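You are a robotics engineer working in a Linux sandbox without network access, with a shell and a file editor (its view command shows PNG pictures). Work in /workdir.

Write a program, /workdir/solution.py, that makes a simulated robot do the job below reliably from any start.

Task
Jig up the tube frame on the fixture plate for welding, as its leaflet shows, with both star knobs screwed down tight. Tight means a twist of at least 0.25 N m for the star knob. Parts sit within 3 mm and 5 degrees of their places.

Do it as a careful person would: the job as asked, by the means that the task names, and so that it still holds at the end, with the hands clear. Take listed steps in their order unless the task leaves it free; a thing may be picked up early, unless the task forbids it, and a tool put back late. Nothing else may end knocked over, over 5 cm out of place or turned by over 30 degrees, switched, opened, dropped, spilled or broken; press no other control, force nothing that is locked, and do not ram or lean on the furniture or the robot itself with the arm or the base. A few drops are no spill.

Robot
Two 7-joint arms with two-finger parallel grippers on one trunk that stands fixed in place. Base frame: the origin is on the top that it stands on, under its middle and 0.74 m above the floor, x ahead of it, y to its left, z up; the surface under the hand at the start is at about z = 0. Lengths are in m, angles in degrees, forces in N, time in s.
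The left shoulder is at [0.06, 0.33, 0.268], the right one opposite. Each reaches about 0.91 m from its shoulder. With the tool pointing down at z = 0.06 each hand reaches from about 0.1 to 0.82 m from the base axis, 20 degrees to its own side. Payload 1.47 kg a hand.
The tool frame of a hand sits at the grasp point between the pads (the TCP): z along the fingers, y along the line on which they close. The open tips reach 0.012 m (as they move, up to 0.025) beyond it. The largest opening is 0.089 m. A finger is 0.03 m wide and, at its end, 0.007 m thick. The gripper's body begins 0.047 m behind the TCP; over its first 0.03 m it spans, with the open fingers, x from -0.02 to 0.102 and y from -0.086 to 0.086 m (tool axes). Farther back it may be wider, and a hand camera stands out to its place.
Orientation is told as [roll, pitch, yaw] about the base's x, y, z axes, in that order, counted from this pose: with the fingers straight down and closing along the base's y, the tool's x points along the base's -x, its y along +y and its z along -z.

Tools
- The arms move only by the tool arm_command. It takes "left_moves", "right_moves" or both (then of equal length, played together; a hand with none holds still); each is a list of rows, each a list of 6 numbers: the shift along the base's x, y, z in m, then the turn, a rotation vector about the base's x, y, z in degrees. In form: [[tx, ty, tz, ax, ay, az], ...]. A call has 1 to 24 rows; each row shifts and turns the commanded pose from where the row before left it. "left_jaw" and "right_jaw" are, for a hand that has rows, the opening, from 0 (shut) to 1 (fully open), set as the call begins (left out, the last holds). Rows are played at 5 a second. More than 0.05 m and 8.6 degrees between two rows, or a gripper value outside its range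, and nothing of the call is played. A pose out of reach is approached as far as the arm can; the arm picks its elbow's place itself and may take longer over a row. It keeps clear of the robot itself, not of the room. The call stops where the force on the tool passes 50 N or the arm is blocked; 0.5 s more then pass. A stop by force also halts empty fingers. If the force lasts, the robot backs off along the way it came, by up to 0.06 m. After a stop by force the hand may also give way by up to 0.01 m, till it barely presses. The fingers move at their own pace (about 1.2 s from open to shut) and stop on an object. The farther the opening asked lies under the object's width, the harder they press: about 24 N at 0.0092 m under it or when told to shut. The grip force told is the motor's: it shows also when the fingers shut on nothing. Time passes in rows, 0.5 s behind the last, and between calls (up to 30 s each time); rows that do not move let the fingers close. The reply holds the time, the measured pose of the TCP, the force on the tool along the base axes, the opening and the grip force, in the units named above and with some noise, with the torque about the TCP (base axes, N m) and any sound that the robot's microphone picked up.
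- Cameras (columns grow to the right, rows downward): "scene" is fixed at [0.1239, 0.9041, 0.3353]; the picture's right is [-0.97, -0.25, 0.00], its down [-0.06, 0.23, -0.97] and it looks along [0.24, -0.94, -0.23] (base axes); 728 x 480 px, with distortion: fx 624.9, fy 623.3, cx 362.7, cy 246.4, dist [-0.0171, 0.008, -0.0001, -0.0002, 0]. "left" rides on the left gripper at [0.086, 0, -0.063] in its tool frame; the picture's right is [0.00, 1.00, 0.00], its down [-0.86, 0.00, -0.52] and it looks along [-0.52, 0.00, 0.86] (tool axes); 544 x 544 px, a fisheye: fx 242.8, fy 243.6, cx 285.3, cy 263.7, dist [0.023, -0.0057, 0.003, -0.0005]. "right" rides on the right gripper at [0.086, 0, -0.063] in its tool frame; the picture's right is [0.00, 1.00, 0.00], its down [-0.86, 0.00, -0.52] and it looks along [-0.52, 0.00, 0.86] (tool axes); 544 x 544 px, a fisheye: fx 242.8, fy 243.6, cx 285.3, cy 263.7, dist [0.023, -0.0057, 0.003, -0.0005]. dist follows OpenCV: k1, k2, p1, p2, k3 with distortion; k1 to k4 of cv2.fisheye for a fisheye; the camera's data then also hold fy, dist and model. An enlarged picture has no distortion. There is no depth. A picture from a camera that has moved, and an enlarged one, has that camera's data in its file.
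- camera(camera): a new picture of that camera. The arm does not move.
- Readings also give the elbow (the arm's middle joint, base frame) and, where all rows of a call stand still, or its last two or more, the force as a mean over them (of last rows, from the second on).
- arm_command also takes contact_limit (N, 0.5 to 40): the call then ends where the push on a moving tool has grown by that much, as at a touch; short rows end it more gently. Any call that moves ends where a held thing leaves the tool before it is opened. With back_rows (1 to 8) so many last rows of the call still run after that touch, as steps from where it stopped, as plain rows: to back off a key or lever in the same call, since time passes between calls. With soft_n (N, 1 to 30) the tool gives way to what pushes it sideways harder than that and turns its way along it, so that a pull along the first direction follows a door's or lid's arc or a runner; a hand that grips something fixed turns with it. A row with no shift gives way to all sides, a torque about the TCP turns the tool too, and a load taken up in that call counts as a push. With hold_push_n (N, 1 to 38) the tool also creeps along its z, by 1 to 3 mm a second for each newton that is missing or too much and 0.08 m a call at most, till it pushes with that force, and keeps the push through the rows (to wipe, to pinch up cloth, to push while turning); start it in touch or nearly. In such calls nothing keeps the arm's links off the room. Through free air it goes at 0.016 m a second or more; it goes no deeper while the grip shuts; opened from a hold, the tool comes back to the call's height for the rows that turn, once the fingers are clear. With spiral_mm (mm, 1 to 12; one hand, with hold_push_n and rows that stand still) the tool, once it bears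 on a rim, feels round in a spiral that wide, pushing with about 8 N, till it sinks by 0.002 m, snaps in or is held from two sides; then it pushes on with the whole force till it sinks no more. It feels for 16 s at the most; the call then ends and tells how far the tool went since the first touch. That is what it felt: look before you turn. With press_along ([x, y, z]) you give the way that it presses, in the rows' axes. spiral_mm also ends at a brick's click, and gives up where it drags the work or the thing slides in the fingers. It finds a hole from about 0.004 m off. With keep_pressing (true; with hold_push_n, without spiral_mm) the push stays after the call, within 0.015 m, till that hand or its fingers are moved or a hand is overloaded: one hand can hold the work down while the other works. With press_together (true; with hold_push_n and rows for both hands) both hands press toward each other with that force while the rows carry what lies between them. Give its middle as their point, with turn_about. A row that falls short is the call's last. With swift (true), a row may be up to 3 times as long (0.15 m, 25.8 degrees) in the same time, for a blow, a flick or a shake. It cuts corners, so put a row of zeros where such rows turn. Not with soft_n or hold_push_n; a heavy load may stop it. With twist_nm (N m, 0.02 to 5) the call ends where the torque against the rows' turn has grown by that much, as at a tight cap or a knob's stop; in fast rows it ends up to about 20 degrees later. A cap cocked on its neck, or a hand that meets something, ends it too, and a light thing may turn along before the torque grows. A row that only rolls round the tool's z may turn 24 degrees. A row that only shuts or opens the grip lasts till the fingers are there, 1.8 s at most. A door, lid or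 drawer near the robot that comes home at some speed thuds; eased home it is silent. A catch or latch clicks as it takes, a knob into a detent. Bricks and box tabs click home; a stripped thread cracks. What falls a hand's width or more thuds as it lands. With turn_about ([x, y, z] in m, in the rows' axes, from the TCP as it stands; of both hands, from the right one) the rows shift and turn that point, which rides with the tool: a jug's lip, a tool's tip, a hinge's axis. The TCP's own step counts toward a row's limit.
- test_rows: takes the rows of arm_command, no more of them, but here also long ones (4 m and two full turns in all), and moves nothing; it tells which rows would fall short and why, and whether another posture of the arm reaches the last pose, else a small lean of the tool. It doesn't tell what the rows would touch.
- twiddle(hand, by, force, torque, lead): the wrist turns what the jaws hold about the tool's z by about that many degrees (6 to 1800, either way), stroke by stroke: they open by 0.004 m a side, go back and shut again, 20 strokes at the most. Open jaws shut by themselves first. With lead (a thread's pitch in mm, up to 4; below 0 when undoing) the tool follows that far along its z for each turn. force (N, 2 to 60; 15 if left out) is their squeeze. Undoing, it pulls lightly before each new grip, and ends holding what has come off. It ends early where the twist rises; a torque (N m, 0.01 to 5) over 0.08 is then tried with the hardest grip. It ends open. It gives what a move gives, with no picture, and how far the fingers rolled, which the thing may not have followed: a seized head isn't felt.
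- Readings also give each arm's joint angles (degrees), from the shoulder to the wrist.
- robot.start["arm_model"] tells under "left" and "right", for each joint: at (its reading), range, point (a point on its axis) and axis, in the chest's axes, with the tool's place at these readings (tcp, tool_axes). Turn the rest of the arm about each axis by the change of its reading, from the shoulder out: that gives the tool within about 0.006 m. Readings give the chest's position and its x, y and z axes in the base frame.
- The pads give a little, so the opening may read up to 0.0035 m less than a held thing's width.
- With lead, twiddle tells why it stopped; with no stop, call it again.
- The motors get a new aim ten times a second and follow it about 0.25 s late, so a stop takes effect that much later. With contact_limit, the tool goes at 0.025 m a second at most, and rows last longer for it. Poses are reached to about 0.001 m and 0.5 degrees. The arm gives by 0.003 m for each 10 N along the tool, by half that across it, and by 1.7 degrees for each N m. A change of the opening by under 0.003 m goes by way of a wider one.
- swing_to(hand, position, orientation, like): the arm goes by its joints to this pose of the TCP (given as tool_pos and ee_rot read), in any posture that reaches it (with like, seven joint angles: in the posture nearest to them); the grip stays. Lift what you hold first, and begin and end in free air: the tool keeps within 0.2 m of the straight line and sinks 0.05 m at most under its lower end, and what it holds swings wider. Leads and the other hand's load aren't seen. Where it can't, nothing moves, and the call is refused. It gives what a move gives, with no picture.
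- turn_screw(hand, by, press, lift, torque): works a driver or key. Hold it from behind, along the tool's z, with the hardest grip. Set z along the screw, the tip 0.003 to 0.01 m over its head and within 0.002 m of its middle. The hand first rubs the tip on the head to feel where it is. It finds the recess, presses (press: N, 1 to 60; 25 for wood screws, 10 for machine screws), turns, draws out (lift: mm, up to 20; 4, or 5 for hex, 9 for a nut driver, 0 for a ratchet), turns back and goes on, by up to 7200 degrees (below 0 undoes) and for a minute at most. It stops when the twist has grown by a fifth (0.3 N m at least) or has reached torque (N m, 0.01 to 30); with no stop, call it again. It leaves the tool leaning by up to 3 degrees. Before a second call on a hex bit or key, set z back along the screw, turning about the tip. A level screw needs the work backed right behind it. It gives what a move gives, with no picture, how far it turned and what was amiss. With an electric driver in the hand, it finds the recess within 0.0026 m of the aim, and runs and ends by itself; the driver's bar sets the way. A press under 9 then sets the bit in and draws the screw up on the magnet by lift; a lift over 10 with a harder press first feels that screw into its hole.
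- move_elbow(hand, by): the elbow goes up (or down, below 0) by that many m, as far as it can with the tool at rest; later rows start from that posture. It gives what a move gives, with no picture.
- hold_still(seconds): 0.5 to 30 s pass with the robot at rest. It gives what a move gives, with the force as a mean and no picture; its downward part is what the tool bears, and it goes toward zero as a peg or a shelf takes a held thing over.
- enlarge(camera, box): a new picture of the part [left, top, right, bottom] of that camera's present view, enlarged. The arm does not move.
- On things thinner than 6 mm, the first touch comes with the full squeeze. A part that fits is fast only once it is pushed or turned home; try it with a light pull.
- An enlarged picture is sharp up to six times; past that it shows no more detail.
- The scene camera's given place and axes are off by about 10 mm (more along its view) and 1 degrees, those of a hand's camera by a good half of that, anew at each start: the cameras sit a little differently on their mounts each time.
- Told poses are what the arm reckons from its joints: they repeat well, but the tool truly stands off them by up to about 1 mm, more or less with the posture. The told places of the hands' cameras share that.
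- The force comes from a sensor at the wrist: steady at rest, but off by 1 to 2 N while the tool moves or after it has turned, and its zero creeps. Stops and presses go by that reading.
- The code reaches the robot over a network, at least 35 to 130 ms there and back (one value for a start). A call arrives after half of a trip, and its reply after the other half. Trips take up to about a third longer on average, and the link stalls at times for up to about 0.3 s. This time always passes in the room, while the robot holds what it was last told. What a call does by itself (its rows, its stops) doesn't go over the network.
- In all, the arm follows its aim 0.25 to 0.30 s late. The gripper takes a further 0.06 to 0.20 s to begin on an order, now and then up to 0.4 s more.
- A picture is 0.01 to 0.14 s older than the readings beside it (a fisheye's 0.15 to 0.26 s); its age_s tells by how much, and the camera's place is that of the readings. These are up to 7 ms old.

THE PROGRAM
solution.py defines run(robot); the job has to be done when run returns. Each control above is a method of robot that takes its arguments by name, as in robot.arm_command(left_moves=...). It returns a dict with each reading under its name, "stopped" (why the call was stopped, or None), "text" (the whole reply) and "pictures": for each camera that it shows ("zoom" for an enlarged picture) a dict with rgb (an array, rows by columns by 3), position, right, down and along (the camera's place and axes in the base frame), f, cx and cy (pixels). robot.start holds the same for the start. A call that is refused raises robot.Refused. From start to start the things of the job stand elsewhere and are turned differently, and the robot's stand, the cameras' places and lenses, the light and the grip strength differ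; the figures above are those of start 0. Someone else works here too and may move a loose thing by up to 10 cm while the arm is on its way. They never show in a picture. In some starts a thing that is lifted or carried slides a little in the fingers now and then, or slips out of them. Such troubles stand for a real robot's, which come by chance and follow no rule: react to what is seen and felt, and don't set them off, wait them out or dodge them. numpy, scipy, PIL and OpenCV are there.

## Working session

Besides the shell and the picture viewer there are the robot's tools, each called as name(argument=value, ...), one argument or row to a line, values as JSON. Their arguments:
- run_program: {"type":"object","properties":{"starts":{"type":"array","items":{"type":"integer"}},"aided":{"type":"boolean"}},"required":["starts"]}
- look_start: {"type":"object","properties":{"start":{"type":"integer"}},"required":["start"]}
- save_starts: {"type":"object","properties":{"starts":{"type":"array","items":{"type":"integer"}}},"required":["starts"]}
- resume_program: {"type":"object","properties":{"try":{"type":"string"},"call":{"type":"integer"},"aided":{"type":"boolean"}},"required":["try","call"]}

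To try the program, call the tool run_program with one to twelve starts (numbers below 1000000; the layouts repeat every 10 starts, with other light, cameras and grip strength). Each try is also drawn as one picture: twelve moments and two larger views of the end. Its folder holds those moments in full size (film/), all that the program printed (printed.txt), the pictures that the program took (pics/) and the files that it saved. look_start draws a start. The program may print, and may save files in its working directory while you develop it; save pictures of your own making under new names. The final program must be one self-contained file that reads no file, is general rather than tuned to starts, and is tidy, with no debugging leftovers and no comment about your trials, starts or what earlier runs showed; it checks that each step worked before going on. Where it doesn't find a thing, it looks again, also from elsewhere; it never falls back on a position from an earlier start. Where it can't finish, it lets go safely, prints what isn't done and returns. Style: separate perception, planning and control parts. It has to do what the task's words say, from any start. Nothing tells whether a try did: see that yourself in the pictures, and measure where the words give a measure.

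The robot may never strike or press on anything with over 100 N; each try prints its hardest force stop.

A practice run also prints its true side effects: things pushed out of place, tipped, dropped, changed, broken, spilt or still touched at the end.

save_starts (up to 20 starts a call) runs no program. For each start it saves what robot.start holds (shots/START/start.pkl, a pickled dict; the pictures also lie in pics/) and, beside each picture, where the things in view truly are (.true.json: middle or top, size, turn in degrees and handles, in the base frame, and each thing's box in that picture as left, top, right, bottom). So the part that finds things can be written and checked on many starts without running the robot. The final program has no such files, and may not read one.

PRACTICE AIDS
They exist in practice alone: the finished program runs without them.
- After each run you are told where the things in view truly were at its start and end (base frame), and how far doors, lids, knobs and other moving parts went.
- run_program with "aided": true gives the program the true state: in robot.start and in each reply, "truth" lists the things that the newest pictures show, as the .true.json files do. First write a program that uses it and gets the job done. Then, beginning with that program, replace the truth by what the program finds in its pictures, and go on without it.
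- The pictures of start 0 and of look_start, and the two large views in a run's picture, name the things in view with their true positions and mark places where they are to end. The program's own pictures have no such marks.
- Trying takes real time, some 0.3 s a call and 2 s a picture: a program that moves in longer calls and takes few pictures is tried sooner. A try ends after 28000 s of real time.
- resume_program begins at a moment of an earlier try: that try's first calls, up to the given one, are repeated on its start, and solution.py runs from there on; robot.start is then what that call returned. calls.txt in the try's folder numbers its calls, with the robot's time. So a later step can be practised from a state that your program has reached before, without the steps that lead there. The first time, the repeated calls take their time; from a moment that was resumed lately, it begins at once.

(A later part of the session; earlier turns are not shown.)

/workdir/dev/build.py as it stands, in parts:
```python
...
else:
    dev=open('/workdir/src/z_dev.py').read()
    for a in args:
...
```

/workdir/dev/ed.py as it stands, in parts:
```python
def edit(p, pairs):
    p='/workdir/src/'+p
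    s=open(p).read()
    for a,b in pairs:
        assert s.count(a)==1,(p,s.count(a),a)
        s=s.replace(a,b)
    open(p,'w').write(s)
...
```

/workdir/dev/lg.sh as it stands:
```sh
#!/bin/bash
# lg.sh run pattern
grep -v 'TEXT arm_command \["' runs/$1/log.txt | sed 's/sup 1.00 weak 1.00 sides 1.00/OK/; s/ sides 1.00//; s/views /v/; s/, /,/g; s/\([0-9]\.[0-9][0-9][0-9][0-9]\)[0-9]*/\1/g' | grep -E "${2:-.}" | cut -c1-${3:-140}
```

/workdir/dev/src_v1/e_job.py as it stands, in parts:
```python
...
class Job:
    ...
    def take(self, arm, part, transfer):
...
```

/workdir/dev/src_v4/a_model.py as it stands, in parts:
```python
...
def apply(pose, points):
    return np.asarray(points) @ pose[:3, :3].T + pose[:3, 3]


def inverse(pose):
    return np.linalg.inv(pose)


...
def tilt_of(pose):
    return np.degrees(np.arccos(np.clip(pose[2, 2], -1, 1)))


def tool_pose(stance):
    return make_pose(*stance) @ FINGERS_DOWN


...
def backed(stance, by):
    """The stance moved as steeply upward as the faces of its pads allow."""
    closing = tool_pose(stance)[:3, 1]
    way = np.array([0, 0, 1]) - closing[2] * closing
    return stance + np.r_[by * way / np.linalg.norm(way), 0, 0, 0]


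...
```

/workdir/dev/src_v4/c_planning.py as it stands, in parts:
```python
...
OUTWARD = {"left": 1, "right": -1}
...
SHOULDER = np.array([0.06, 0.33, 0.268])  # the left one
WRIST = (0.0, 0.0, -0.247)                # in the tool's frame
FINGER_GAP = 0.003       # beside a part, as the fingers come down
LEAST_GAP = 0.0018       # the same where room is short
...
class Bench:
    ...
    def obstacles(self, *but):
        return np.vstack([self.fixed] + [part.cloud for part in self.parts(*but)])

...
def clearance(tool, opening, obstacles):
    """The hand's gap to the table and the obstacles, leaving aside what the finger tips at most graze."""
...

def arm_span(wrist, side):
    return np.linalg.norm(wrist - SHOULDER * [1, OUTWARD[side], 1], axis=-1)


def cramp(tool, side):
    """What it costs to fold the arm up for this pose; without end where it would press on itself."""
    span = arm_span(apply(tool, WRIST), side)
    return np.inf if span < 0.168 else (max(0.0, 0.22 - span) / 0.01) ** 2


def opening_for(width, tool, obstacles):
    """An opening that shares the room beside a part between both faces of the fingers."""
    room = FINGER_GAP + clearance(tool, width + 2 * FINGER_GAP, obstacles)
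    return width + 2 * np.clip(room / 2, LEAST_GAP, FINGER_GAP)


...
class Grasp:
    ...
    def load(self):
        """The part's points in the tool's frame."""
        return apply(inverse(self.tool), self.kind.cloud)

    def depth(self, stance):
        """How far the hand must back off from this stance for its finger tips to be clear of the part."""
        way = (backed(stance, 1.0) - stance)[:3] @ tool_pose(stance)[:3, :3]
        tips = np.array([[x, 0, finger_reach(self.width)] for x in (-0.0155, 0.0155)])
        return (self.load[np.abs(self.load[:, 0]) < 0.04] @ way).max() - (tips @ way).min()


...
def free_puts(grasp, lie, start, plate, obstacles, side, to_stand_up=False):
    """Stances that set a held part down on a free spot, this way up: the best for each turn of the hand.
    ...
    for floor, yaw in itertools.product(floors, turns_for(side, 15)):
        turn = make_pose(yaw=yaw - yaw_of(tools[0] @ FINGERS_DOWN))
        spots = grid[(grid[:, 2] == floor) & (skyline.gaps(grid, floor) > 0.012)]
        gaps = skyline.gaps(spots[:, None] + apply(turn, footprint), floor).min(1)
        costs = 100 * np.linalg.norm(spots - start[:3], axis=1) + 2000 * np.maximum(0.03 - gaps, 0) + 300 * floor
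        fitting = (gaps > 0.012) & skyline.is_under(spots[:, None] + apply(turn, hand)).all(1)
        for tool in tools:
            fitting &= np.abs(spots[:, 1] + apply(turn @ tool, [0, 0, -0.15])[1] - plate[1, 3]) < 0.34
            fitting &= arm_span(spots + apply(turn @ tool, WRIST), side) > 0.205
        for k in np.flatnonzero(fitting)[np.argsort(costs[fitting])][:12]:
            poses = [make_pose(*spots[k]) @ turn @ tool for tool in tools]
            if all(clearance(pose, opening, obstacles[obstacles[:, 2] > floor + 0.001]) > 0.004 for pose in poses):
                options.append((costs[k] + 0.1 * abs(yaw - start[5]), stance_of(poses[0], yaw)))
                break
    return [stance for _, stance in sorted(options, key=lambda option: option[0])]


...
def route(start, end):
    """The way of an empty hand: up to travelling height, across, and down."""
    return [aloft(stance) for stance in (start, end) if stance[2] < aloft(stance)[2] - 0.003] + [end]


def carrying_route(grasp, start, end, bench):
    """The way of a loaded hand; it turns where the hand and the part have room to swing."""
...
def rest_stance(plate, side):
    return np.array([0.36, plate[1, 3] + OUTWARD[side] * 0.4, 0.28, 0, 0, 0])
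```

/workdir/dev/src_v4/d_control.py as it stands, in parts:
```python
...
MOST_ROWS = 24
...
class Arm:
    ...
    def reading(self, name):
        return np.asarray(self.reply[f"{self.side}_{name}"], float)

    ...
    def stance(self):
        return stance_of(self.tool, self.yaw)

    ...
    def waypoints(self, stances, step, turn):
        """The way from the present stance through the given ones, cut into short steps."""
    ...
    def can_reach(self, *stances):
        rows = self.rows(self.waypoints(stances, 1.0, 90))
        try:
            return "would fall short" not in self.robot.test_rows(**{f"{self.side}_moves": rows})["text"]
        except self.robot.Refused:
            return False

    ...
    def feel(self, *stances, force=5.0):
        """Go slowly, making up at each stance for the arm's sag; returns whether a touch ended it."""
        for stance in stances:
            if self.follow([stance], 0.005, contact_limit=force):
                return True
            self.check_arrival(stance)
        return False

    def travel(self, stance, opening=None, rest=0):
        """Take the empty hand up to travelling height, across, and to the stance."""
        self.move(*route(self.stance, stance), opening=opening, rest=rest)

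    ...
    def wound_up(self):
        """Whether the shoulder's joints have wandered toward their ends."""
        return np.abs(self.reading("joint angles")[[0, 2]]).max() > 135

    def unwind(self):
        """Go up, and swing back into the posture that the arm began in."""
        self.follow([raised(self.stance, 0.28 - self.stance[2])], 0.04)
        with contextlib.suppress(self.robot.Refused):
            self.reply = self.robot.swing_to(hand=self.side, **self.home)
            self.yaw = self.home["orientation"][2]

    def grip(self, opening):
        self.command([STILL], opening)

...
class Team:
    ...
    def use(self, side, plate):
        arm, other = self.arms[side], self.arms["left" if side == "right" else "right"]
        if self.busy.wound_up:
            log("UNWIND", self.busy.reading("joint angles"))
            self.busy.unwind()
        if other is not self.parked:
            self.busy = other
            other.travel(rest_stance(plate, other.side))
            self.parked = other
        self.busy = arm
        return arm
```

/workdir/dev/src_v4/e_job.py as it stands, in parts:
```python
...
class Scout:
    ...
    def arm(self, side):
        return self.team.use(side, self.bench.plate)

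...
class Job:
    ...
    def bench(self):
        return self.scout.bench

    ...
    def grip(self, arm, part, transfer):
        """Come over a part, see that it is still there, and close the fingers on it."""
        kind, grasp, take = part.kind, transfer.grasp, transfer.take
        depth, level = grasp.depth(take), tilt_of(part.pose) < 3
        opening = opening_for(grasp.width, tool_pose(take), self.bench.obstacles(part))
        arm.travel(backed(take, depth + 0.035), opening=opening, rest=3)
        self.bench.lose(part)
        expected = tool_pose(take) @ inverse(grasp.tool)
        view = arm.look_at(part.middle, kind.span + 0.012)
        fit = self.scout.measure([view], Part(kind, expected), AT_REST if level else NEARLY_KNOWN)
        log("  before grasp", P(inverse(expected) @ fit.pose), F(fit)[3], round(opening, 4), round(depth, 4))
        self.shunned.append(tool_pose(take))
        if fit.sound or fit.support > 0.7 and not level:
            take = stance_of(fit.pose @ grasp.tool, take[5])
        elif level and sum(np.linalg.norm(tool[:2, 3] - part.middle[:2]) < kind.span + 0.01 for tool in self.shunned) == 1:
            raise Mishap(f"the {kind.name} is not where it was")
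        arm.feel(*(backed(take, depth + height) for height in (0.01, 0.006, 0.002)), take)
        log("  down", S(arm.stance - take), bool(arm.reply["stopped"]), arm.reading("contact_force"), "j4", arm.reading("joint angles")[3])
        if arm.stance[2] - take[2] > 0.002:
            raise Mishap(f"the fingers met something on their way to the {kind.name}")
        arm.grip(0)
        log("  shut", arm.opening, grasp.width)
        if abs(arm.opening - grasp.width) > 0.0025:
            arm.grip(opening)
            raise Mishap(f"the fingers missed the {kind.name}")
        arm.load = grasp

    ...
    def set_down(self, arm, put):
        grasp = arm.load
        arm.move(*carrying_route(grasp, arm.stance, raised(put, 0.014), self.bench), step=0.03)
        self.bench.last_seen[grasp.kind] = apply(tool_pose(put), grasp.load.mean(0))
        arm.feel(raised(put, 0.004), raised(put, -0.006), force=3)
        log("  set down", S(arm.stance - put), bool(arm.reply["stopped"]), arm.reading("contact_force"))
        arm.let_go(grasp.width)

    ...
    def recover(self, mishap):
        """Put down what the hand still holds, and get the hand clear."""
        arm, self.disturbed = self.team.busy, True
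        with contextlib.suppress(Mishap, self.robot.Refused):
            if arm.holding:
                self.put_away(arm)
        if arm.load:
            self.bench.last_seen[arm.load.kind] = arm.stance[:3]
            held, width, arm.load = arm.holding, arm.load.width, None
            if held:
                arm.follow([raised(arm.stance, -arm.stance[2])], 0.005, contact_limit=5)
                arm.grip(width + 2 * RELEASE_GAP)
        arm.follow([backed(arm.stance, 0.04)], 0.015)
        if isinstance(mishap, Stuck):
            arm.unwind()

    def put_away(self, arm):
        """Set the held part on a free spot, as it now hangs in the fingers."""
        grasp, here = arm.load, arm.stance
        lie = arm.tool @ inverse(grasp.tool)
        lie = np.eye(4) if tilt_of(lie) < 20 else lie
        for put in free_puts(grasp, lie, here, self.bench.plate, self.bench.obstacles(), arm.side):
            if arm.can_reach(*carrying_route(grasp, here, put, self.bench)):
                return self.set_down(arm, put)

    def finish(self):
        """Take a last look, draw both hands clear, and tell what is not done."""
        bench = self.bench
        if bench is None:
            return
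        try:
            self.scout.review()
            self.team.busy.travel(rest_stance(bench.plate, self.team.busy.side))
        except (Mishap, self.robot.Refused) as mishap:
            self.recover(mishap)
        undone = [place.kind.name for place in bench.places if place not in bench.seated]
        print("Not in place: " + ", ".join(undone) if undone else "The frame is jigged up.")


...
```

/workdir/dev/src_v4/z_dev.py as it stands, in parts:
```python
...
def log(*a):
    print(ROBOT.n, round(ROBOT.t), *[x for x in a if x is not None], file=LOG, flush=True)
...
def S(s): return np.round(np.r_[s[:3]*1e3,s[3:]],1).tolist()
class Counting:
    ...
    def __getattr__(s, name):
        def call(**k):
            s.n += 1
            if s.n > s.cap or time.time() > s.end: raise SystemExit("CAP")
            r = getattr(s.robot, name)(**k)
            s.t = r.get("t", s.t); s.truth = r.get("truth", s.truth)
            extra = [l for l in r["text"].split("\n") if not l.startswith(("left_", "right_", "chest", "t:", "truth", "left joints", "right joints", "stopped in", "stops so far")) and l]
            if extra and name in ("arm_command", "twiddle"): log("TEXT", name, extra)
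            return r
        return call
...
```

```bash
cd /workdir; dev/lg.sh 027_start53 "." 170 | awk '/STEP 10 corner gusset 1$/{f=1} f' | grep -v "review\|local plate\|strays\|SEARCH\|UNWIND" | cut -c1-170 | head -64
```

```text
861 1381 STEP 10 corner gusset 1
863 1386   chose right [373.0,-203.6,37.4,0.0,-0.0,-90.0] [365.6,-49.2,59.6,0.0,0.0,45.0] 0
865 1390   before grasp ([-0.36,-0.39,-0.54],0.07,0.0) OK v1 0.0378 0.007
869 1395   down [-0.2,0.1,-0.4,0.3,-0.1,-0.3] False [-0.2 -0.3 -0.2] j4 149.4
870 1396   shut 0.0318 0.0318
872 1400 MISHAP the corner gusset slipped out of the fingers
873 1401 STEP 10 corner gusset 2
912 1452   close TRUE [([392,-195,14],25)]
925 1470   chose right [400.9,-195.9,33.9,-24.7,-0.1,-89.0] [365.6,-49.2,59.6,0.0,0.0,45.0] 0
927 1474   before grasp ([-0.97,-0.62,-1.47],-0.05,0.53) OK v1 0.0356 0.0071
931 1479   down [0.1,0.6,0.5,0.1,-0.0,0.1] False [-0.2  0.8  1. ] j4 122.0
932 1480   shut 0.0318 0.0318
934 1484 MISHAP the corner gusset slipped out of the fingers
935 1485 STEP 10 corner gusset 3
976 1541   close TRUE [([376,-158,7],10)]
988 1559   no option right 0
988 1559   no option left 0
989 1559   chose right [384.3,-174.1,26.0,-4.8,1.2,-66.3] [139.7,-103.2,19.8,-0.0,12.0,-60.0] 0
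991 1565   before grasp ([0.56,-0.53,-1.03],-0.18,0.54) sup 0.75 weak 0.33 v1 0.0766 0.006
995 1570   down [0.2,0.1,-0.0,-0.2,0.2,0.0] False [ 0.1  0.2 -0.1] j4 147.0
996 1572   shut 0.0722 0.072
1000 1579   set down [0.7,0.6,0.5,0.1,-0.3,-0.3] True [0.6 0.2 1. ]
1002 1583 STEP 10 corner gusset 4
1032 1626   close TRUE [([129,-84,4],0)]
1047 1648   chose right [373.1,-283.7,37.6,0.0,-0.0,-90.0] [365.6,-49.2,59.6,0.0,0.0,45.0] 0
1049 1652   before grasp ([-0.13,-0.11,-0.7],0.13,0.0) OK v1 0.0358 0.007
1053 1657   down [-0.1,-0.1,-0.2,0.2,-0.0,-0.1] False [-0.1  0.2  0.3] j4 160.4
1054 1658   shut 0.0318 0.0318
1059 1667   in hand ([-0.13,-0.69,0.41],0.26,0.31) sup 1.00 weak 1.00 sides 0.75 v1 1
1064 1673   lowered [0.4,0.1,-0.5,0.2,-0.2,-0.2] True [0.7 0.3 0.5]
1067 1677   inspect ([0.17,0.2,-0.42],-0.24,0.0) OK v1
1067 1677 STEP 10 corner gusset 5
1070 1681   chose right [353.8,-24.7,59.8,0.0,0.0,44.8] [368.7,-39.5,60.3,0.0,0.0,45.0] 0
1078 1691   pushed [-0.6,0.4,0.1,-0.2,0.1,0.4] False [-0.1  0.5 -0.1]
1080 1693   inspect ([0.19,-0.0,-0.34],-0.84,0.0) sup 1.00 weak 1.00 sides 0.75 v1
1080 1693 STEP 11 corner gusset 1
1083 1697   chose right [129.4,-84.7,24.8,-1.3,-0.4,29.0] [289.9,76.6,59.6,0.0,0.0,45.0] 0
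1085 1701   before grasp ([0.57,0.56,-0.1],-0.11,0.0) sup 0.97 weak 0.89 v1 0.0378 0.0074
1089 1706   down [0.1,0.1,0.3,-0.1,0.0,0.1] False [0.3 0.1 0.1] j4 171.2
1090 1707   shut 0.0318 0.0318
1094 1712   in hand ([-0.49,0.86,-3.75],-0.03,0.26) sup 1.00 weak 1.00 sides 0.75 v1 1
1099 1717   lowered [0.5,-0.1,-0.6,-0.2,-0.0,-0.1] False [ 0.6 -0.3  0.2]
1102 1720   inspect ([-0.09,0.06,-0.61],0.08,0.0) OK v1
1102 1720 STEP 11 corner gusset 2
1104 1724   chose left [301.8,51.9,59.6,0.0,0.0,45.1] [286.9,66.9,60.3,0.0,0.0,45.0] 0
1111 1733   pushed [0.2,-0.3,0.3,0.1,-0.2,-0.1] False [ 0.5 -0.1 -0.2]
1113 1735   inspect ([-0.92,-0.51,-0.24],-0.04,0.0) sup 1.00 weak 1.00 sides 0.75 v1
1113 1735 STEP 12 clamp bar 1
1125 1745 Traceback (most recent call last):
  File "solution.py",line 2321,in run
    if not STATE: return plain_run(robot)
                         ~~~~~~~~~^^^^^^^
  File "solution.py",line 2253,in run
    job.work()
    ~~~~~~~~^^
  File "solution.py",line 1936,in work
    self.fill_all()
    ~~~~~~~~~~~~~^^
  File "solution.py",line 1947,in fill_all
    self.advance(place)
    ~~~~~~~~~~~~^^^^^^^
  File "solution.py",line 2334,in advance
    now[0] = self.bench.places.index(place); return plain_advance(self,place)
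                                                    ~~~~~~~~~~~~~^^^^^^^^^^^^^
```

```bash
cd /workdir; grep -n "force" runs/027_start53/calls.txt | head; grep "TEXT" runs/027_start53/log.txt | grep -v "^[0-9]* [0-9]* TEXT arm_command \[\"" | cut -c1-200 | awk '{k=$0; sub(/^[0-9]+ [0-9]+ /,"",k); if(k!=p) print; p=k}' | head -20; echo; grep "TEXT" runs/027_start55/log.txt | cut -c1-200 | awk '{k=$0; sub(/^[0-9]+ [0-9]+ /,"",k); if(k!=p) print; p=k}' | head; tail -3 runs/027_start53/calls.txt; ls runs/027_start53/pics | sed -n '100,104p'
```

```text
74 164 TEXT arm_command ['the right tool went since the first touch: [-0.0001, -0.0002, -0.0166]']
95 192 TEXT arm_command ['the right tool went since the first touch: [-0.0007, -0.0001, -0.0165]']
444 710 TEXT arm_command ['right hand out of reach, approached as far as the arm can: row 5 (row 5: the arm is stretched; short by 0.005 m and 0.0 degrees)']
445 711 TEXT arm_command ['right hand out of reach, approached as far as the arm can: row 1 (row 1: the arm is stretched; short by 0.03 m and 0.0 degrees)']
568 867 TEXT arm_command ['heard: thud']
1039 1505 TEXT twiddle ['fingers rolled: 940.0', 'strokes: 6']
1040 1565 TEXT twiddle ['fingers rolled: 618.0', 'strokes: 6', 'stopped: the twist at the wrist rose to the torque asked for']
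1067 1669 TEXT twiddle ['fingers rolled: 900.0', 'strokes: 6']
1068 1729 TEXT twiddle ['fingers rolled: 669.0', 'strokes: 6', 'stopped: the twist at the wrist rose to the torque asked for']
1122 1742.9 s camera
1123 1743.1 s test_rows
1124 1745.1 s arm_command
1070_right.png
1073_right.json
1073_right.png
1077_zoom.json
1077_zoom.png
```

```bash
cd /workdir; dev/lg.sh 027_start55 "." 150 | awk '/STEP 10 corner gusset 1$/{f=1} f' | grep -v "review [slc][thol][oa][pnrm]\|local plate\|strays\|SEARCH\|UNWIND\|  shut\|before grasp" | head -90
```

```text
389 622 STEP 10 corner gusset 1
391 625   chose right [373.8,-100.6,37.2,0.0,0.0,-89.6] [365.4,53.3,59.6,0.0,0.0,45.2] 0
397 634   down [0.1,-0.2,-0.1,-0.0,0.1,-0.0] False [ 0.3 -0.1  0.1] j4 146.2
400 641 DROP corner gusset [364.5,54.2,129.5,0.0,-0.1,45.4]
402 643 MISHAP the corner gusset slipped out of the fingers
403 645 STEP 10 corner gusset 2
442 698   close TRUE [([365,43,38],0)]
444 710 TEXT arm_command ['right hand out of reach,approached as far as the arm can: row 5 (row 5: the arm is stretched; short by 0.005 m and 0.0 degr
444 710 SHORT [465.7,248.8,176.2,0.1,0.0,45.3] [465.6,254.9,177.0,0.0,0.0,45.3] [0.5 0.1 0.5] [  49.7   67.9   28.5   21.3  -26.2   93.  -165.4]
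445 711 TEXT arm_command ['right hand out of reach,approached as far as the arm can: row 1 (row 1: the arm is stretched; short by 0.03 m and 0.0 degre
455 721   review long tube ([0.94,0.17,1.22],0.11,0.58) sup 0.97 weak 0.93 v2
455 721   review long tube ([0.47,-0.0,-0.12],0.14,2.16) sup 0.95 weak 0.81 v3
456 721   inspect ([-1.41,-0.44,0.0],0.19,0.0) sup 1.00 weak 1.00 sides 0.75 v0
457 721   chose right [355.6,69.5,60.4,0.0,0.0,40.9] [368.4,63.0,60.3,0.0,0.0,45.2] 0
464 732   pushed [-0.6,-0.1,-0.6,-0.1,-0.1,-0.1] False [-0.2  0.3  0. ]
466 734   inspect ([2.04,0.34,-0.03],-1.35,0.0) sup 1.00 weak 1.00 sides 0.75 v1
469 736   inspect ([2.25,0.38,-0.57],-1.36,0.0) sup 1.00 weak 1.00 sides 0.75 v1
469 736 STEP 11 corner gusset 1
470 736   chose right [374.1,-180.6,37.1,0.0,-0.0,-89.7] [289.2,178.8,59.6,0.0,0.0,-134.8] 0
476 747   down [0.3,0.1,-0.5,-0.0,0.1,-0.1] False [0.  0.1 0.2] j4 154.4
481 754   in hand ([0.52,-0.61,0.35],-0.03,0.9) sup 0.93 weak 0.79 sides 0.75 v1 1
486 762   lowered [-0.2,0.5,-0.5,0.1,0.1,0.2] False [-0.2  0.2  0.9]
489 765   inspect ([0.23,0.2,-0.75],0.36,0.0) OK v1
489 765 STEP 11 corner gusset 2
491 770   chose left [301.4,154.5,59.5,0.0,0.0,45.5] [286.2,169.1,60.3,0.0,0.0,45.2] 0
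498 779   pushed [0.2,-0.7,0.1,-0.3,-0.3,0.1] False [ 2.1 -1.1 -0.2]
500 781   inspect ([0.17,0.96,-0.31],-0.09,0.0) sup 1.00 weak 1.00 sides 0.50 v0
503 783   inspect ([-0.33,0.82,-0.53],-0.18,0.0) sup 0.96 weak 0.88 sides 0.75 v1
503 783 STEP 12 clamp bar 1
515 792   review long tube ([1.54,-0.43,0.48],0.18,0.33) OK v3
515 792   review long tube ([-0.15,-0.01,-0.23],0.11,1.29) sup 0.99 weak 0.96 v4
515 792   review corner gusset ([2.01,0.69,-0.7],-1.89,0.43) sup 0.99 weak 0.98 sides 0.75 v3
515 792   review corner gusset ([-1.01,0.44,0.01],-0.42,0.57) sup 0.99 weak 0.97 sides 0.75 v4
517 799   chose right [509.7,-117.2,26.6,0.0,-0.0,-89.7] [327.2,166.0,80.9,0.0,0.0,0.2] 0
523 807   down [0.0,-0.1,0.5,-0.0,0.1,0.1] False [ 0.2 -0.2 -0.1] j4 122.7
529 816   in hand ([-0.16,-0.17,-0.5],0.1,0.2) sup 0.99 weak 0.95 v1 1
534 822   lowered [0.0,0.2,0.1,-0.0,0.2,0.2] False [ 0.1 -0.3 -0.7]
537 825   inspect ([0.3,0.35,0.18],0.06,0.0) sup 1.00 weak 1.00 sides 0.80 v1
537 825 STEP 13 clamp bar 1
538 825   chose right [450.6,-198.5,26.5,0.0,0.0,-92.3] [327.5,66.0,80.9,0.0,0.0,-179.8] 0
544 835   down [0.2,-0.1,0.3,-0.1,0.1,-0.1] False [ 0.   0.1 -0.1] j4 141.2
549 843   in hand ([-0.2,0.41,-0.18],0.02,0.3) sup 0.92 weak 0.67 v2 1
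554 852   lowered [-0.0,-0.1,0.3,-0.3,0.1,-0.3] False [ 0.4  0.3 -2.1]
557 855   inspect ([0.24,0.44,0.24],-0.26,0.0) sup 0.97 weak 0.93 sides 0.80 v1
557 855 STEP 14 clamp washer 1
558 855   chose right [334.9,-108.8,36.7,0.0,-0.0,-180.0] [327.2,166.0,90.9,0.0,0.0,-179.8] 0
564 863   down [0.1,0.0,0.2,-0.0,0.0,-0.2] False [-0.1 -0.3  0.8] j4 153.4
567 866 DROP clamp washer [334.0,-109.9,128.1,0.0,0.0,-180.2]
568 867 TEXT arm_command ['heard: thud']
569 868 MISHAP the clamp washer slipped out of the fingers
570 870 STEP 14 clamp washer 2
609 910   close TRUE [([318,-82,10],21)]
621 926   review long tube ([1.02,-0.11,0.01],0.17,1.21) sup 0.87 weak 0.50 v4
621 926   review long tube ([0.37,-0.21,-0.07],0.16,1.5) sup 0.97 weak 0.89 v2
621 926   review corner gusset ([1.93,0.78,-0.41],-2.55,0.88) sup 0.89 weak 0.75 v0
621 926   review corner gusset ([0.97,0.46,0.06],-0.18,1.85) sup 0.98 weak 0.95 sides 0.75 v2
621 926   no option right 0
621 926   no option left 0
622 926   chose right [325.0,-79.1,36.1,2.9,8.7,-172.2] [464.3,-130.1,27.5,0.0,-12.0,-165.0] 0
628 939   down [-0.2,0.0,0.8,0.3,-0.1,0.2] True [-0.3 -0.2  0.9] j4 154.7
631 942 MISHAP the clamp washer slipped out of the fingers
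632 943 STEP 14 clamp washer 3
671 982   close TRUE [([319,-141,11],157)]
683 999   review long tube ([0.65,-0.39,-0.38],0.21,1.23) sup 0.95 weak 0.82 v4
683 999   review long tube ([-0.06,-0.37,-0.31],0.14,0.12) sup 0.97 weak 0.87 v2
683 999   review corner gusset ([1.79,0.75,0.17],-2.06,0.99) sup 0.97 weak 0.94 sides 0.75 v0
683 999   review corner gusset ([0.68,0.62,-0.15],-0.14,1.75) sup 0.97 weak 0.95 sides 0.75 v2
683 999   no option right 0
683 999   no option left 0
683 999   no option right 0
683 999   no option left 0
684 999   chose right [343.8,-175.8,36.7,0.0,0.0,-210.0] [458.7,-179.0,24.9,0.0,0.0,-210.0] 0
690 1017   down [0.0,-0.1,0.1,0.1,0.0,-0.0] False [-0.2  0.   0.8] j4 159.3
695 1024   set down [-0.4,-0.4,0.4,0.0,0.1,-0.0] True [-0.4 -0.5  0.9]
697 1028 STEP 14 clamp washer 4
736 1066   close TRUE [([449,-176,2],0)]
748 1082   review long tube ([0.85,-0.21,0.16],0.18,1.13) sup 0.96 weak 0.86 v4
748 1082   review long tube ([0.08,-0.14,-0.37],0.09,1.75) sup 0.95 weak 0.89 v3
748 1082   review corner gusset ([1.91,0.54,-0.36],-2.05,0.22) sup 0.98 weak 0.96 sides 0.75 v0
748 1082   review corner gusset ([1.41,0.58,-0.03],0.01,1.83) sup 0.95 weak 0.91 sides 0.75 v0
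748 1082   no option right 0
748 1082   no option left 0
749 1082   chose right [325.8,-141.9,36.7,-2.6,10.7,-185.8] [464.3,-117.8,27.5,-0.0,-12.0,-195.0] 0
755 1096   down [-0.1,0.8,1.6,0.1,-0.1,-0.1] True [-0.1  0.3  0.8] j4 165.0
757 1098 MISHAP the fingers missed the clamp washer
758 1100 STEP 14 clamp washer 5
797 1137   close TRUE [([318,-138,10],159)]
809 1154   review long tube ([0.64,-0.32,-0.08],0.16,0.81) sup 0.93 weak 0.75 v4
809 1154   review long tube ([0.24,-0.29,-0.27],0.08,1.46) sup 0.97 weak 0.90 v2
809 1154   review corner gusset ([1.97,0.52,0.14],-2.23,0.56) sup 0.96 weak 0.94 sides 0.75 v0
```

```bash
cd /workdir; for s in 43 45; do echo == $s; dev/lg.sh 027_start$s "STEP|DROP|MISHAP|close|drag" 90 | grep -v "STEP [0-9]* [a-z ]* 1$" | awk '{$2=""; print}' | tr '\n' ';' | sed 's/ slipped out of the fingers//g; s/corner //g; s/clamp //g; s/stop //g'; echo; done; dev/lg.sh 027_start45 "." 150 | awk '/not where it was/{f=1} f' | grep -v "review\|local plate\|SEARCH\|UNWIND" | head -50
```

```text
== 43
66  DROP pin [362.3,-2.0,152.3,0.0,0.0,-0.1];68  MISHAP the pin;69  STEP 1 pin 2;109  close TRUE [([357,-38,47],90)];124  STEP 1 pin 3;164  close TRUE [([152,43,13],90)];262  STEP 5 pin 2;296  close TRUE [([129,-17,23],0)];437  STEP 10 gusset 2;461  DROP gusset [332.2,-101.3,129.0,0.0,-0.3,-89.9];463  MISHAP the gusset;464  STEP 11 gusset 2;503  close TRUE [([321,-62,47],37)];529  STEP 11 gusset 3;565  close TRUE [([128,7,4],0)];601  STEP 11 gusset 4;658  DROP bar [427.8,-178.4,132.0,0.0,0.2,-96.9];660  MISHAP the bar;661  STEP 13 bar 2;700  close TRUE [([428,-167,31],17)];753  close TRUE [([367,-59,38],0)];753  STEP 7 long tube 2;768  STEP 7 long tube 3;807  close TRUE [([330,215,6],0)];838  STEP 7 long tube 4;862  close TRUE [([100,-116,10],0)];887  MISHAP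 the long tube;888  STEP 7 long tube 5;927  close TRUE [([402,12,44],0)];964  STEP 8 short tube 2;988  STEP 10 gusset 3;1004  STEP 10 gusset 4;1023  STEP 12 bar 2;1056  STEP 13 bar 3;
== 45
194  MISHAP the long tube;195  STEP 7 long tube 2;234  close TRUE [([325,398,10],90)];249  close TRUE [([325,398,10],90)];268  MISHAP the fingers met something on their way to the long tube;269  STEP 7 long tube 3;308  close TRUE [([255,380,10],90)];335  close TRUE [([307,425,10],0)];361  STEP 7 long tube 4;400  close TRUE [([424,389,10],0)];472  DROP short tube [204.1,461.0,134.6,0.1,11.9,-1.6];474  MISHAP the short tube;475  STEP 9 short tube 2;514  close TRUE [([174,510,10],90)];545  STEP 9 short tube 3;584  close TRUE [([261,408,10],180)];642  STEP 10 gusset 2;672  STEP 11 gusset 2;737  DROP bar [365.5,-19.1,131.6,0.1,-0.5,-123.8];739  MISHAP the bar;740  STEP 13 bar 2;779  close TRUE [([402,-111,16],8)];814  MISHAP the washer is not where it was;815  STEP 14 washer 2;854  close TRUE [([318,-106,10],21),([350,-215,10],22)];881  close TRUE [([350,-215,10],22)];902  MISHAP the fingers missed the washer;903  STEP 14 washer 3;942  close TRUE [([318,-105,10],21)];959  drag from [0.0,0.1,-2.3,-0.2,-0.3,-0.1];960  dragged [1.4,6.2,-1.8,-0.5,-0.3,0.1] [7.8,29.0,0.0,0.0,0.0,0.0] stopped in row;961  STEP 14 washer 4;1000  close TRUE [([318,-101,10],22)];1026  STEP 14 washer 5;1065  close TRUE [([450,-104,2],0)];1086  MISHAP the fingers missed the washer;1087  STEP 14 washer 6;1126  close TRUE [([352,-211,6],0)];1177  STEP 15 washer 2;1218  close TRUE [([451,-184,2],0)];
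814 1226 MISHAP the clamp washer is not where it was
815 1227 STEP 14 clamp washer 2
839 1245   strays clamp washer 4 [([317,-106,10],159,'m1.21 r0.49'),([349,-215,11],18,'m1.14 r0.55'),([450,-21,36],55,'m0.82 r0.06')]
854 1268   close TRUE [([318,-106,10],21),([350,-215,10],22)]
854 1268   strays clamp washer 5 [([317,-106,11],160,'m1.09 r0.45')]
866 1281   strays clamp washer 4 [([349,-215,11],17,'m1.17 r0.57'),([240,-9,67],86,'m0.72 r0.07')]
881 1304   close TRUE [([350,-215,10],22)]
881 1304   strays clamp washer 5 [([349,-215,11],22,'m1.17 r0.55')]
893 1321   no option right 0
893 1321   no option left 0
894 1321   chose right [323.1,-108.1,36.0,-2.3,7.9,-187.0] [464.3,-108.8,27.5,-0.0,-12.0,-195.0] 0
896 1330   before grasp ([-1.41,-0.06,0.6],0.33,1.64) sup 0.87 weak 0.60 v1 0.0276 0.0074
900 1334   down [0.0,0.1,0.3,-0.2,0.1,0.2] False [0.  0.1 0.1] j4 158.8
901 1336   shut 0.0 0.024
902 1338 MISHAP the fingers missed the clamp washer
903 1339 STEP 14 clamp washer 3
927 1356   strays clamp washer 4 [([317,-105,10],21,'m1.17 r0.46'),([403,33,60],8,'m0.81 r0.05'),([384,34,47],100,'m0.72 r0.12')]
942 1380   close TRUE [([318,-105,10],21)]
942 1380   strays clamp washer 5 [([317,-105,11],161,'m1.08 r0.45')]
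954 1395   no option right 0
954 1395   no option left 0
954 1395   no option right 0
954 1395   no option left 0
955 1395   chose right [324.4,-105.1,40.6,-18.0,0.0,-90.0] [332.2,-76.1,40.6,-18.0,0.0,-90.0] 0
959 1409   drag from [0.0,0.1,-2.3,-0.2,-0.3,-0.1]
960 1410   dragged [1.4,6.2,-1.8,-0.5,-0.3,0.1] [7.8,29.0,0.0,0.0,0.0,0.0] stopped in row 6 (right hand): the force on the tool changed by as much as 
961 1412 STEP 14 clamp washer 4
985 1428   strays clamp washer 4 [([317,-101,10],159,'m1.18 r0.47'),([373,41,53],73,'m0.78 r0.07'),([233,-34,46],92,'m0.57 r0.14')]
1000 1449   close TRUE [([318,-101,10],22)]
1000 1449   strays clamp washer 5 [([317,-101,11],18,'m1.13 r0.50')]
1012 1464   no option right 0
1012 1464   no option left 0
1013 1464   chose right [319.8,-101.0,35.6,-0.1,18.3,-176.2] [460.0,-105.0,24.9,0.0,0.0,-180.0] 0
1015 1471   before grasp ([-0.61,-0.1,0.48],0.0,1.04) sup 0.83 weak 0.65 v1 0.0276 0.0093
1019 1476   down [-0.0,-0.5,-0.5,0.1,0.0,0.0] False [0.2 0.2 0.4] j4 159.7
1020 1478   shut 0.0231 0.024
1024 1484   set down [-0.5,0.4,1.0,-0.2,0.0,-0.0] True [ 0.5  0.1 -0.3]
1026 1488 STEP 14 clamp washer 5
1050 1505   strays clamp washer 4 [([449,-104,2],1,'m1.30 r0.73'),([538,54,16],95,'m1.30 r0.13'),([539,26,17],99,'m0.91 r0.17')]
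1065 1524   close TRUE [([450,-104,2],0)]
1065 1524   strays clamp washer 5 [([449,-104,2],179,'m1.17 r0.68')]
1078 1538   chose right [357.3,-216.5,32.1,-14.3,-16.7,-149.9] [325.8,165.0,90.9,0.0,0.0,-149.9] 0
1080 1544   before grasp ([0.02,0.16,-0.4],0.0,0.26) sup 0.98 weak 0.90 v1 0.0286 0.012
1084 1549   down [-0.2,-1.2,1.8,0.0,-0.1,-0.2] True [ 0.4 -0.2 -0.1] j4 141.9
1085 1551   shut 0.0 0.024
1086 1552 MISHAP the fingers missed the clamp washer
1087 1553 STEP 14 clamp washer 6
1111 1571   strays clamp washer 4 [([351,-211,6],1,'m1.28 r0.63')]
1126 1593   close TRUE [([352,-211,6],0)]
1126 1593   strays clamp washer 5 [([351,-211,6],0,'m1.27 r0.63')]
```

```bash
cd /workdir; ls runs/027_start53/pics | grep -E "^0?(33[0-4]|70[2-9])" ; ls runs/027_start43/pics | grep -E "^0?32[0-5]"; python3 - <<'E'
import cv2,glob,numpy as np
a=[glob.glob('/workdir/runs/027_start53/pics/*331_*.png')[0],glob.glob('/workdir/runs/027_start43/pics/*321_*.png')[0]]
print(a)
cv2.imwrite('/tmp/p.png',np.hstack([cv2.resize(cv2.imread(f),(700,700),interpolation=cv2.INTER_CUBIC) for f in a]))
E
```

```text
331_zoom.json
331_zoom.png
334_zoom.json
334_zoom.png
702_left.json
702_left.png
705_left.json
705_left.png
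321_zoom.json
321_zoom.png
324_zoom.json
324_zoom.png
['/workdir/runs/027_start53/pics/331_zoom.png', '/workdir/runs/027_start43/pics/321_zoom.png']
```

View /tmp/p.png

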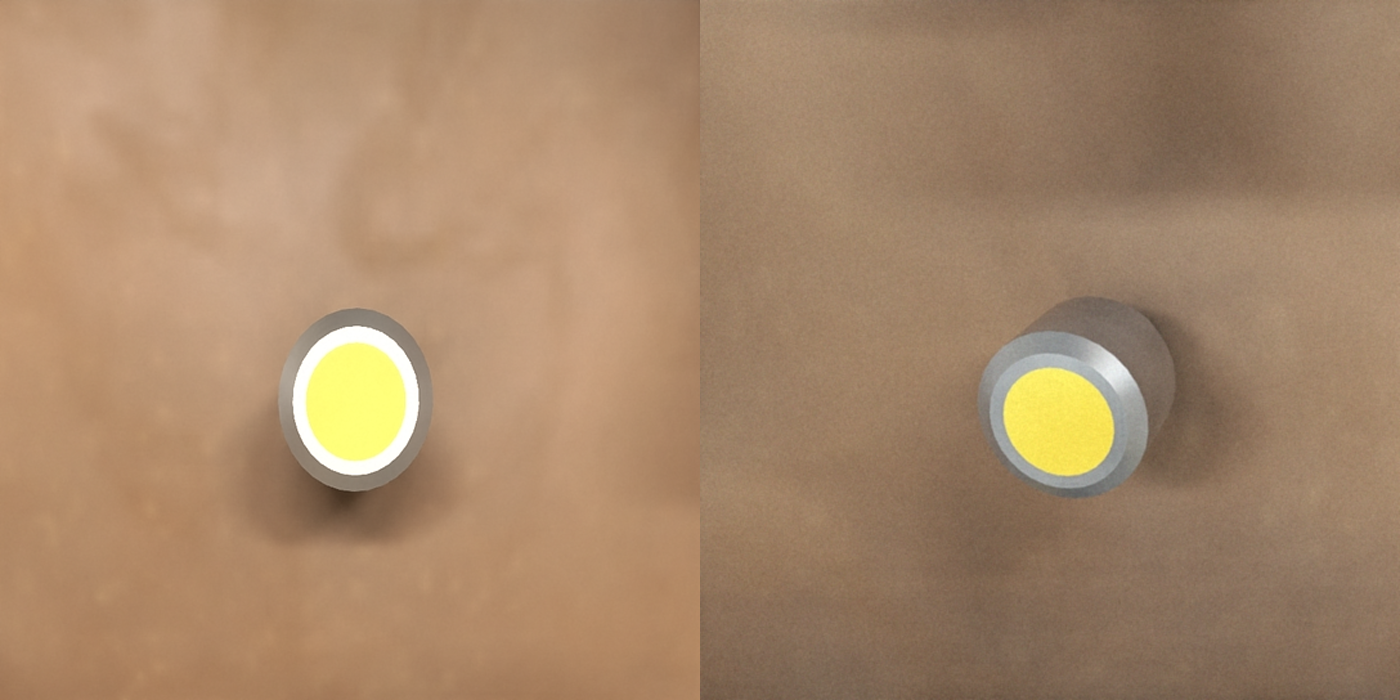

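```bash
cd /workdir; python3 - <<'E'
import cv2,glob,numpy as np,json
ims=[]
for r in ('027_start53','027_start43'):
    for f in sorted(glob.glob(f'runs/{r}/pics/*.json')):
        if 'true' in f: continue
        j=json.load(open(f)); p=np.array(j.get('position',[0,0,0]))
        if abs(p[0]-0.38)<0.015 and abs(p[1]-0.192)<0.01 and p[2]<0.16:
            print(f,p); ims.append(cv2.resize(cv2.imread(f[:-5]+'.png'),(750,750),interpolation=cv2.INTER_CUBIC)); break
cv2.imwrite('/tmp/p.png',np.hstack(ims))
E
```

```text
runs/027_start53/pics/366_left.json [0.3792 0.1889 0.1446]
runs/027_start43/pics/354_left.json [0.381  0.1922 0.1458]
```

View /tmp/p.png

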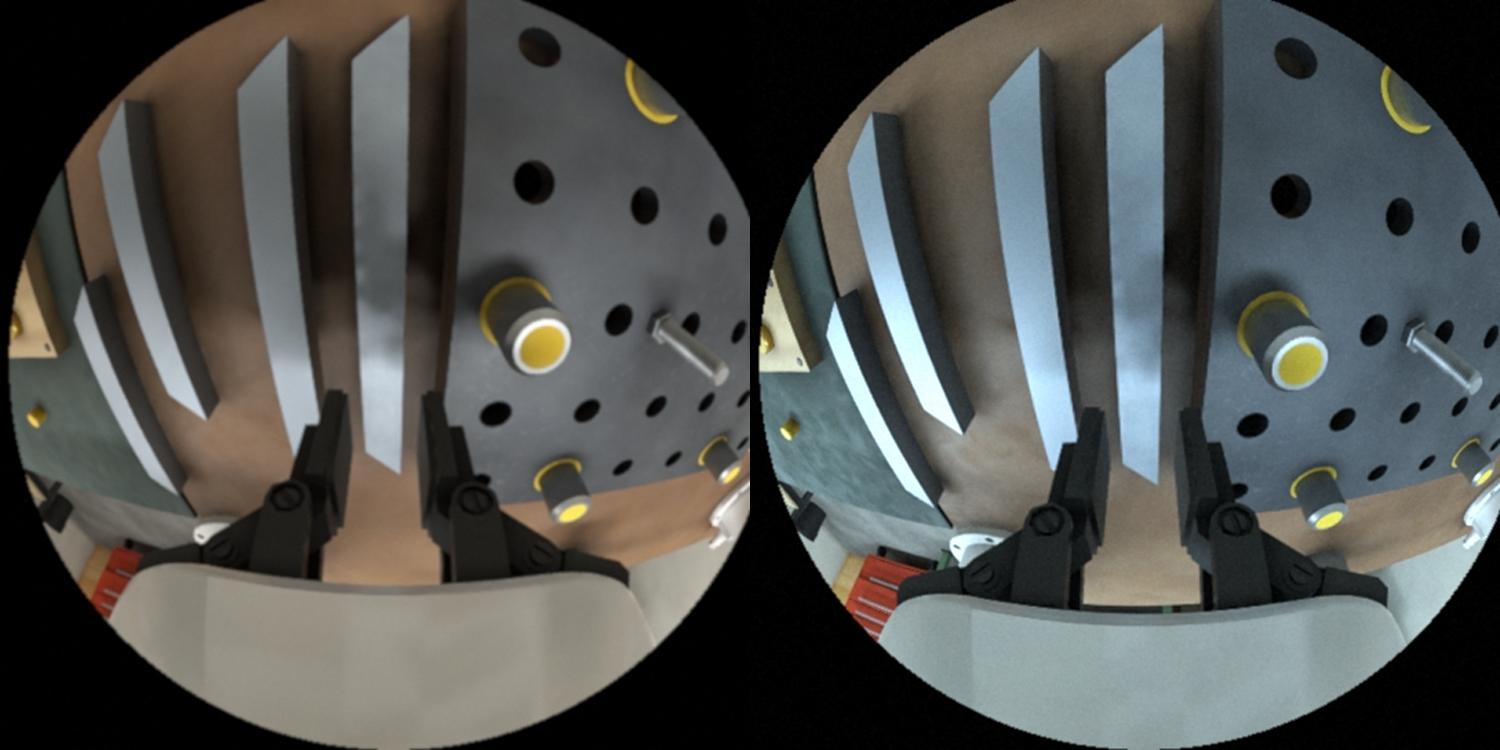

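```bash
cd /workdir; python3 - <<'E'
exec(open('/workdir/dev/ed.py').read())
edit('c_planning.py',[('''def arm_span(wrist, side):
    return np.linalg.norm(wrist - SHOULDER * [1, OUTWARD[side], 1], axis=-1)


def cramp(tool, side):
    """What it costs to fold the arm up for this pose; without end where it would press on itself."""
    span = arm_span(apply(tool, WRIST), side)
    return np.inf if span < 0.168 else (max(0.0, 0.22 - span) / 0.01) ** 2
''','''def wrist_room(wrist, side):
    """How far a wrist is from where the arm would fold up on itself or reach round the trunk."""
    span = np.linalg.norm(wrist - SHOULDER * [1, OUTWARD[side], 1], axis=-1)
    return np.minimum(span - 0.168, wrist[..., 0] - SHOULDER[0])


def cramp(tool, side):
    """What it costs to fold the arm up for this pose; without end where it would press on the robot."""
    room = wrist_room(apply(tool, WRIST), side)
    return np.inf if room < 0 else (max(0.0, 0.052 - room) / 0.01) ** 2


def is_roomy(way, side):
    """Whether no leg of a way cramps the arm, or not more than its ends do."""
    for start, end in zip(way, way[1:]):
        rooms = wrist_room(np.array([apply(tool_pose(stance), WRIST) for stance in np.linspace(start, end, 12)]), side)
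        if rooms.min() < min(rooms[0], np.clip(rooms[-1], 0, 0.02)) - 0.003:
            return False
    return True
'''),
('''    return width + 2 * np.clip(room / 2, LEAST_GAP, FINGER_GAP)
''','''    return width + 2 * np.clip(room / 3, LEAST_GAP, FINGER_GAP)


def sidestep(stance, opening, obstacles):
    """The stance moved a little along the jaws' line, toward the side with more room."""
    step = np.r_[0.0012 * tool_pose(stance)[:3, 1], 0, 0, 0]
    return max((stance + step, stance - step), key=lambda moved: clearance(tool_pose(moved), opening, obstacles))
'''),
('''arm_span(spots + apply(turn @ tool, WRIST), side) > 0.205''','''wrist_room(spots + apply(turn @ tool, WRIST), side) > 0.045'''),
])
edit('d_control.py',[('''        rows = self.rows(self.waypoints(stances, 1.0, 90))
        try:
            return "would fall short" not in self.robot.test_rows(**{f"{self.side}_moves": rows})["text"]
''','''        if not is_roomy([self.stance, *stances], self.side):
            return False
        ways = (self.waypoints(stances, turn / 100, turn) for turn in itertools.count(10, 10))
        rows = self.rows(next(way for way in ways if len(way) <= MOST_ROWS + 1))
        try:
            return "would fall short" not in self.robot.test_rows(**{f"{self.side}_moves": rows})["text"]
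'''),
('''        """Whether the shoulder's joints have wandered toward their ends."""
        return np.abs(self.reading("joint angles")[[0, 2]]).max() > 135
''','''        """Whether joints have wandered toward their ends, or the wrist has flipped over."""
        joints = self.reading("joint angles")
        return np.any(np.abs(joints[[0, 1, 2, 4]]) > [135, 95, 135, 120]) or joints[5] < 0
'''),
('''            self.busy = other
            other.travel(rest_stance(plate, other.side))
            self.parked = other
''','''            self.busy = other
            other.park(plate)
            self.parked = other
'''),
('''    def grip(self, opening):
''','''    def park(self, plate):
        rest = rest_stance(plate, self.side)
        if not self.can_reach(*route(self.stance, rest)):
            self.unwind()
        self.travel(rest)

    def grip(self, opening):
''')])
edit('e_job.py',[('''        depth, level = grasp.depth(take), tilt_of(part.pose) < 3
        opening = opening_for(grasp.width, tool_pose(take), self.bench.obstacles(part))
''','''        depth, level, obstacles = grasp.depth(take), tilt_of(part.pose) < 3, self.bench.obstacles(part)
        opening = opening_for(grasp.width, tool_pose(take), obstacles)
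'''),
('''        arm.feel(*(backed(take, depth + height) for height in (0.01, 0.006, 0.002)), take)
        log("  down", S(arm.stance - take), bool(arm.reply["stopped"]), arm.reading("contact_force"), "j4", arm.reading("joint angles")[3])
        if arm.stance[2] - take[2] > 0.002:
            raise Mishap''','''        for goal in (take, sidestep(take, opening, obstacles)):
            arm.feel(*(backed(goal, depth + height) for height in (0.01, 0.006, 0.002)), goal)
            log("  down", S(arm.stance - take), bool(arm.reply["stopped"]), arm.reading("contact_force"), "j4", arm.reading("joint angles")[3])
            if arm.stance[2] - goal[2] < 0.002:
                break
        else:
            raise Mishap'''),
('''            if arm.holding:
                self.put_away(arm)
''','''            if arm.holding:
                self.put_away(arm, unwind_first=isinstance(mishap, Stuck))
'''),
('''    def put_away(self, arm):
        """Set the held part on a free spot, as it now hangs in the fingers."""
        grasp, here = arm.load, arm.stance
        lie = arm.tool @ inverse(grasp.tool)
        lie = np.eye(4) if tilt_of(lie) < 20 else lie
        for put in free_puts(grasp, lie, here, self.bench.plate, self.bench.obstacles(), arm.side):
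            if arm.can_reach(*carrying_route(grasp, here, put, self.bench)):
                return self.set_down(arm, put)
''','''    def put_away(self, arm, unwind_first):
        """Set the held part on a free spot, as it now hangs in the fingers."""
        grasp = arm.load
        lie = arm.tool @ inverse(grasp.tool)
        lie = np.eye(4) if tilt_of(lie) < 20 else lie
        if unwind_first:
            arm.unwind()
        for put in free_puts(grasp, lie, arm.stance, self.bench.plate, self.bench.obstacles(), arm.side):
            if arm.can_reach(*carrying_route(grasp, arm.stance, put, self.bench)):
                return self.set_down(arm, put)
'''),
('''            self.team.busy.travel(rest_stance(bench.plate, self.team.busy.side))
''','''            self.team.busy.park(bench.plate)
''')])
edit('z_dev.py',[('''            if extra and name in ("arm_command", "twiddle"): log("TEXT", name, extra)
''','''            extra = [l for l in extra if not l.startswith("hardest")]
            if extra and name in ("arm_command", "twiddle"): log("TEXT", name, extra)
            if r.get("stopped") and "changed by as much" not in r["stopped"] and "twist" not in r["stopped"]: log("STOP", r["stopped"])
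''')])
E
grep -n "arm_span" src/*; python3 dev/build.py; (OMP_NUM_THREADS=1 timeout 560 python3 dev/mc.py plan dev/mc_1.pkl > /tmp/s1.txt &  OMP_NUM_THREADS=1 timeout 560 python3 dev/mc.py plan dev/mc_2.pkl > /tmp/s2.txt; wait); for i in 1 2; do diff <(sed 's/ [0-9]*$//' /tmp/r$i.txt) <(sed 's/ [0-9]*$//' /tmp/s$i.txt) | grep '^[<>]'; done
```

```text
< 67 long_tube [256, 86, 44] 90 aside,direct
> 67 long_tube [256, 86, 44] 90 asideP,direct
< 102 stop_pin [189, -9, 12] 90 aside,aside,direct
> 102 stop_pin [189, -9, 12] 90 aside,aside,aside,direct
< 159 stop_pin [291, -53, 46] 90 aside,aside,direct
> 159 stop_pin [291, -53, 46] 90 aside,aside,stir,direct
< 93 stop_pin [262, -126, 57] 180 aside,aside,direct
> 93 stop_pin [262, -126, 57] 180 aside,aside,aside,direct
< 148 stop_pin [188, -120, 23] 180 aside,aside,aside,direct
> 148 stop_pin [188, -120, 23] 180 aside,aside,aside,aside,direct
```

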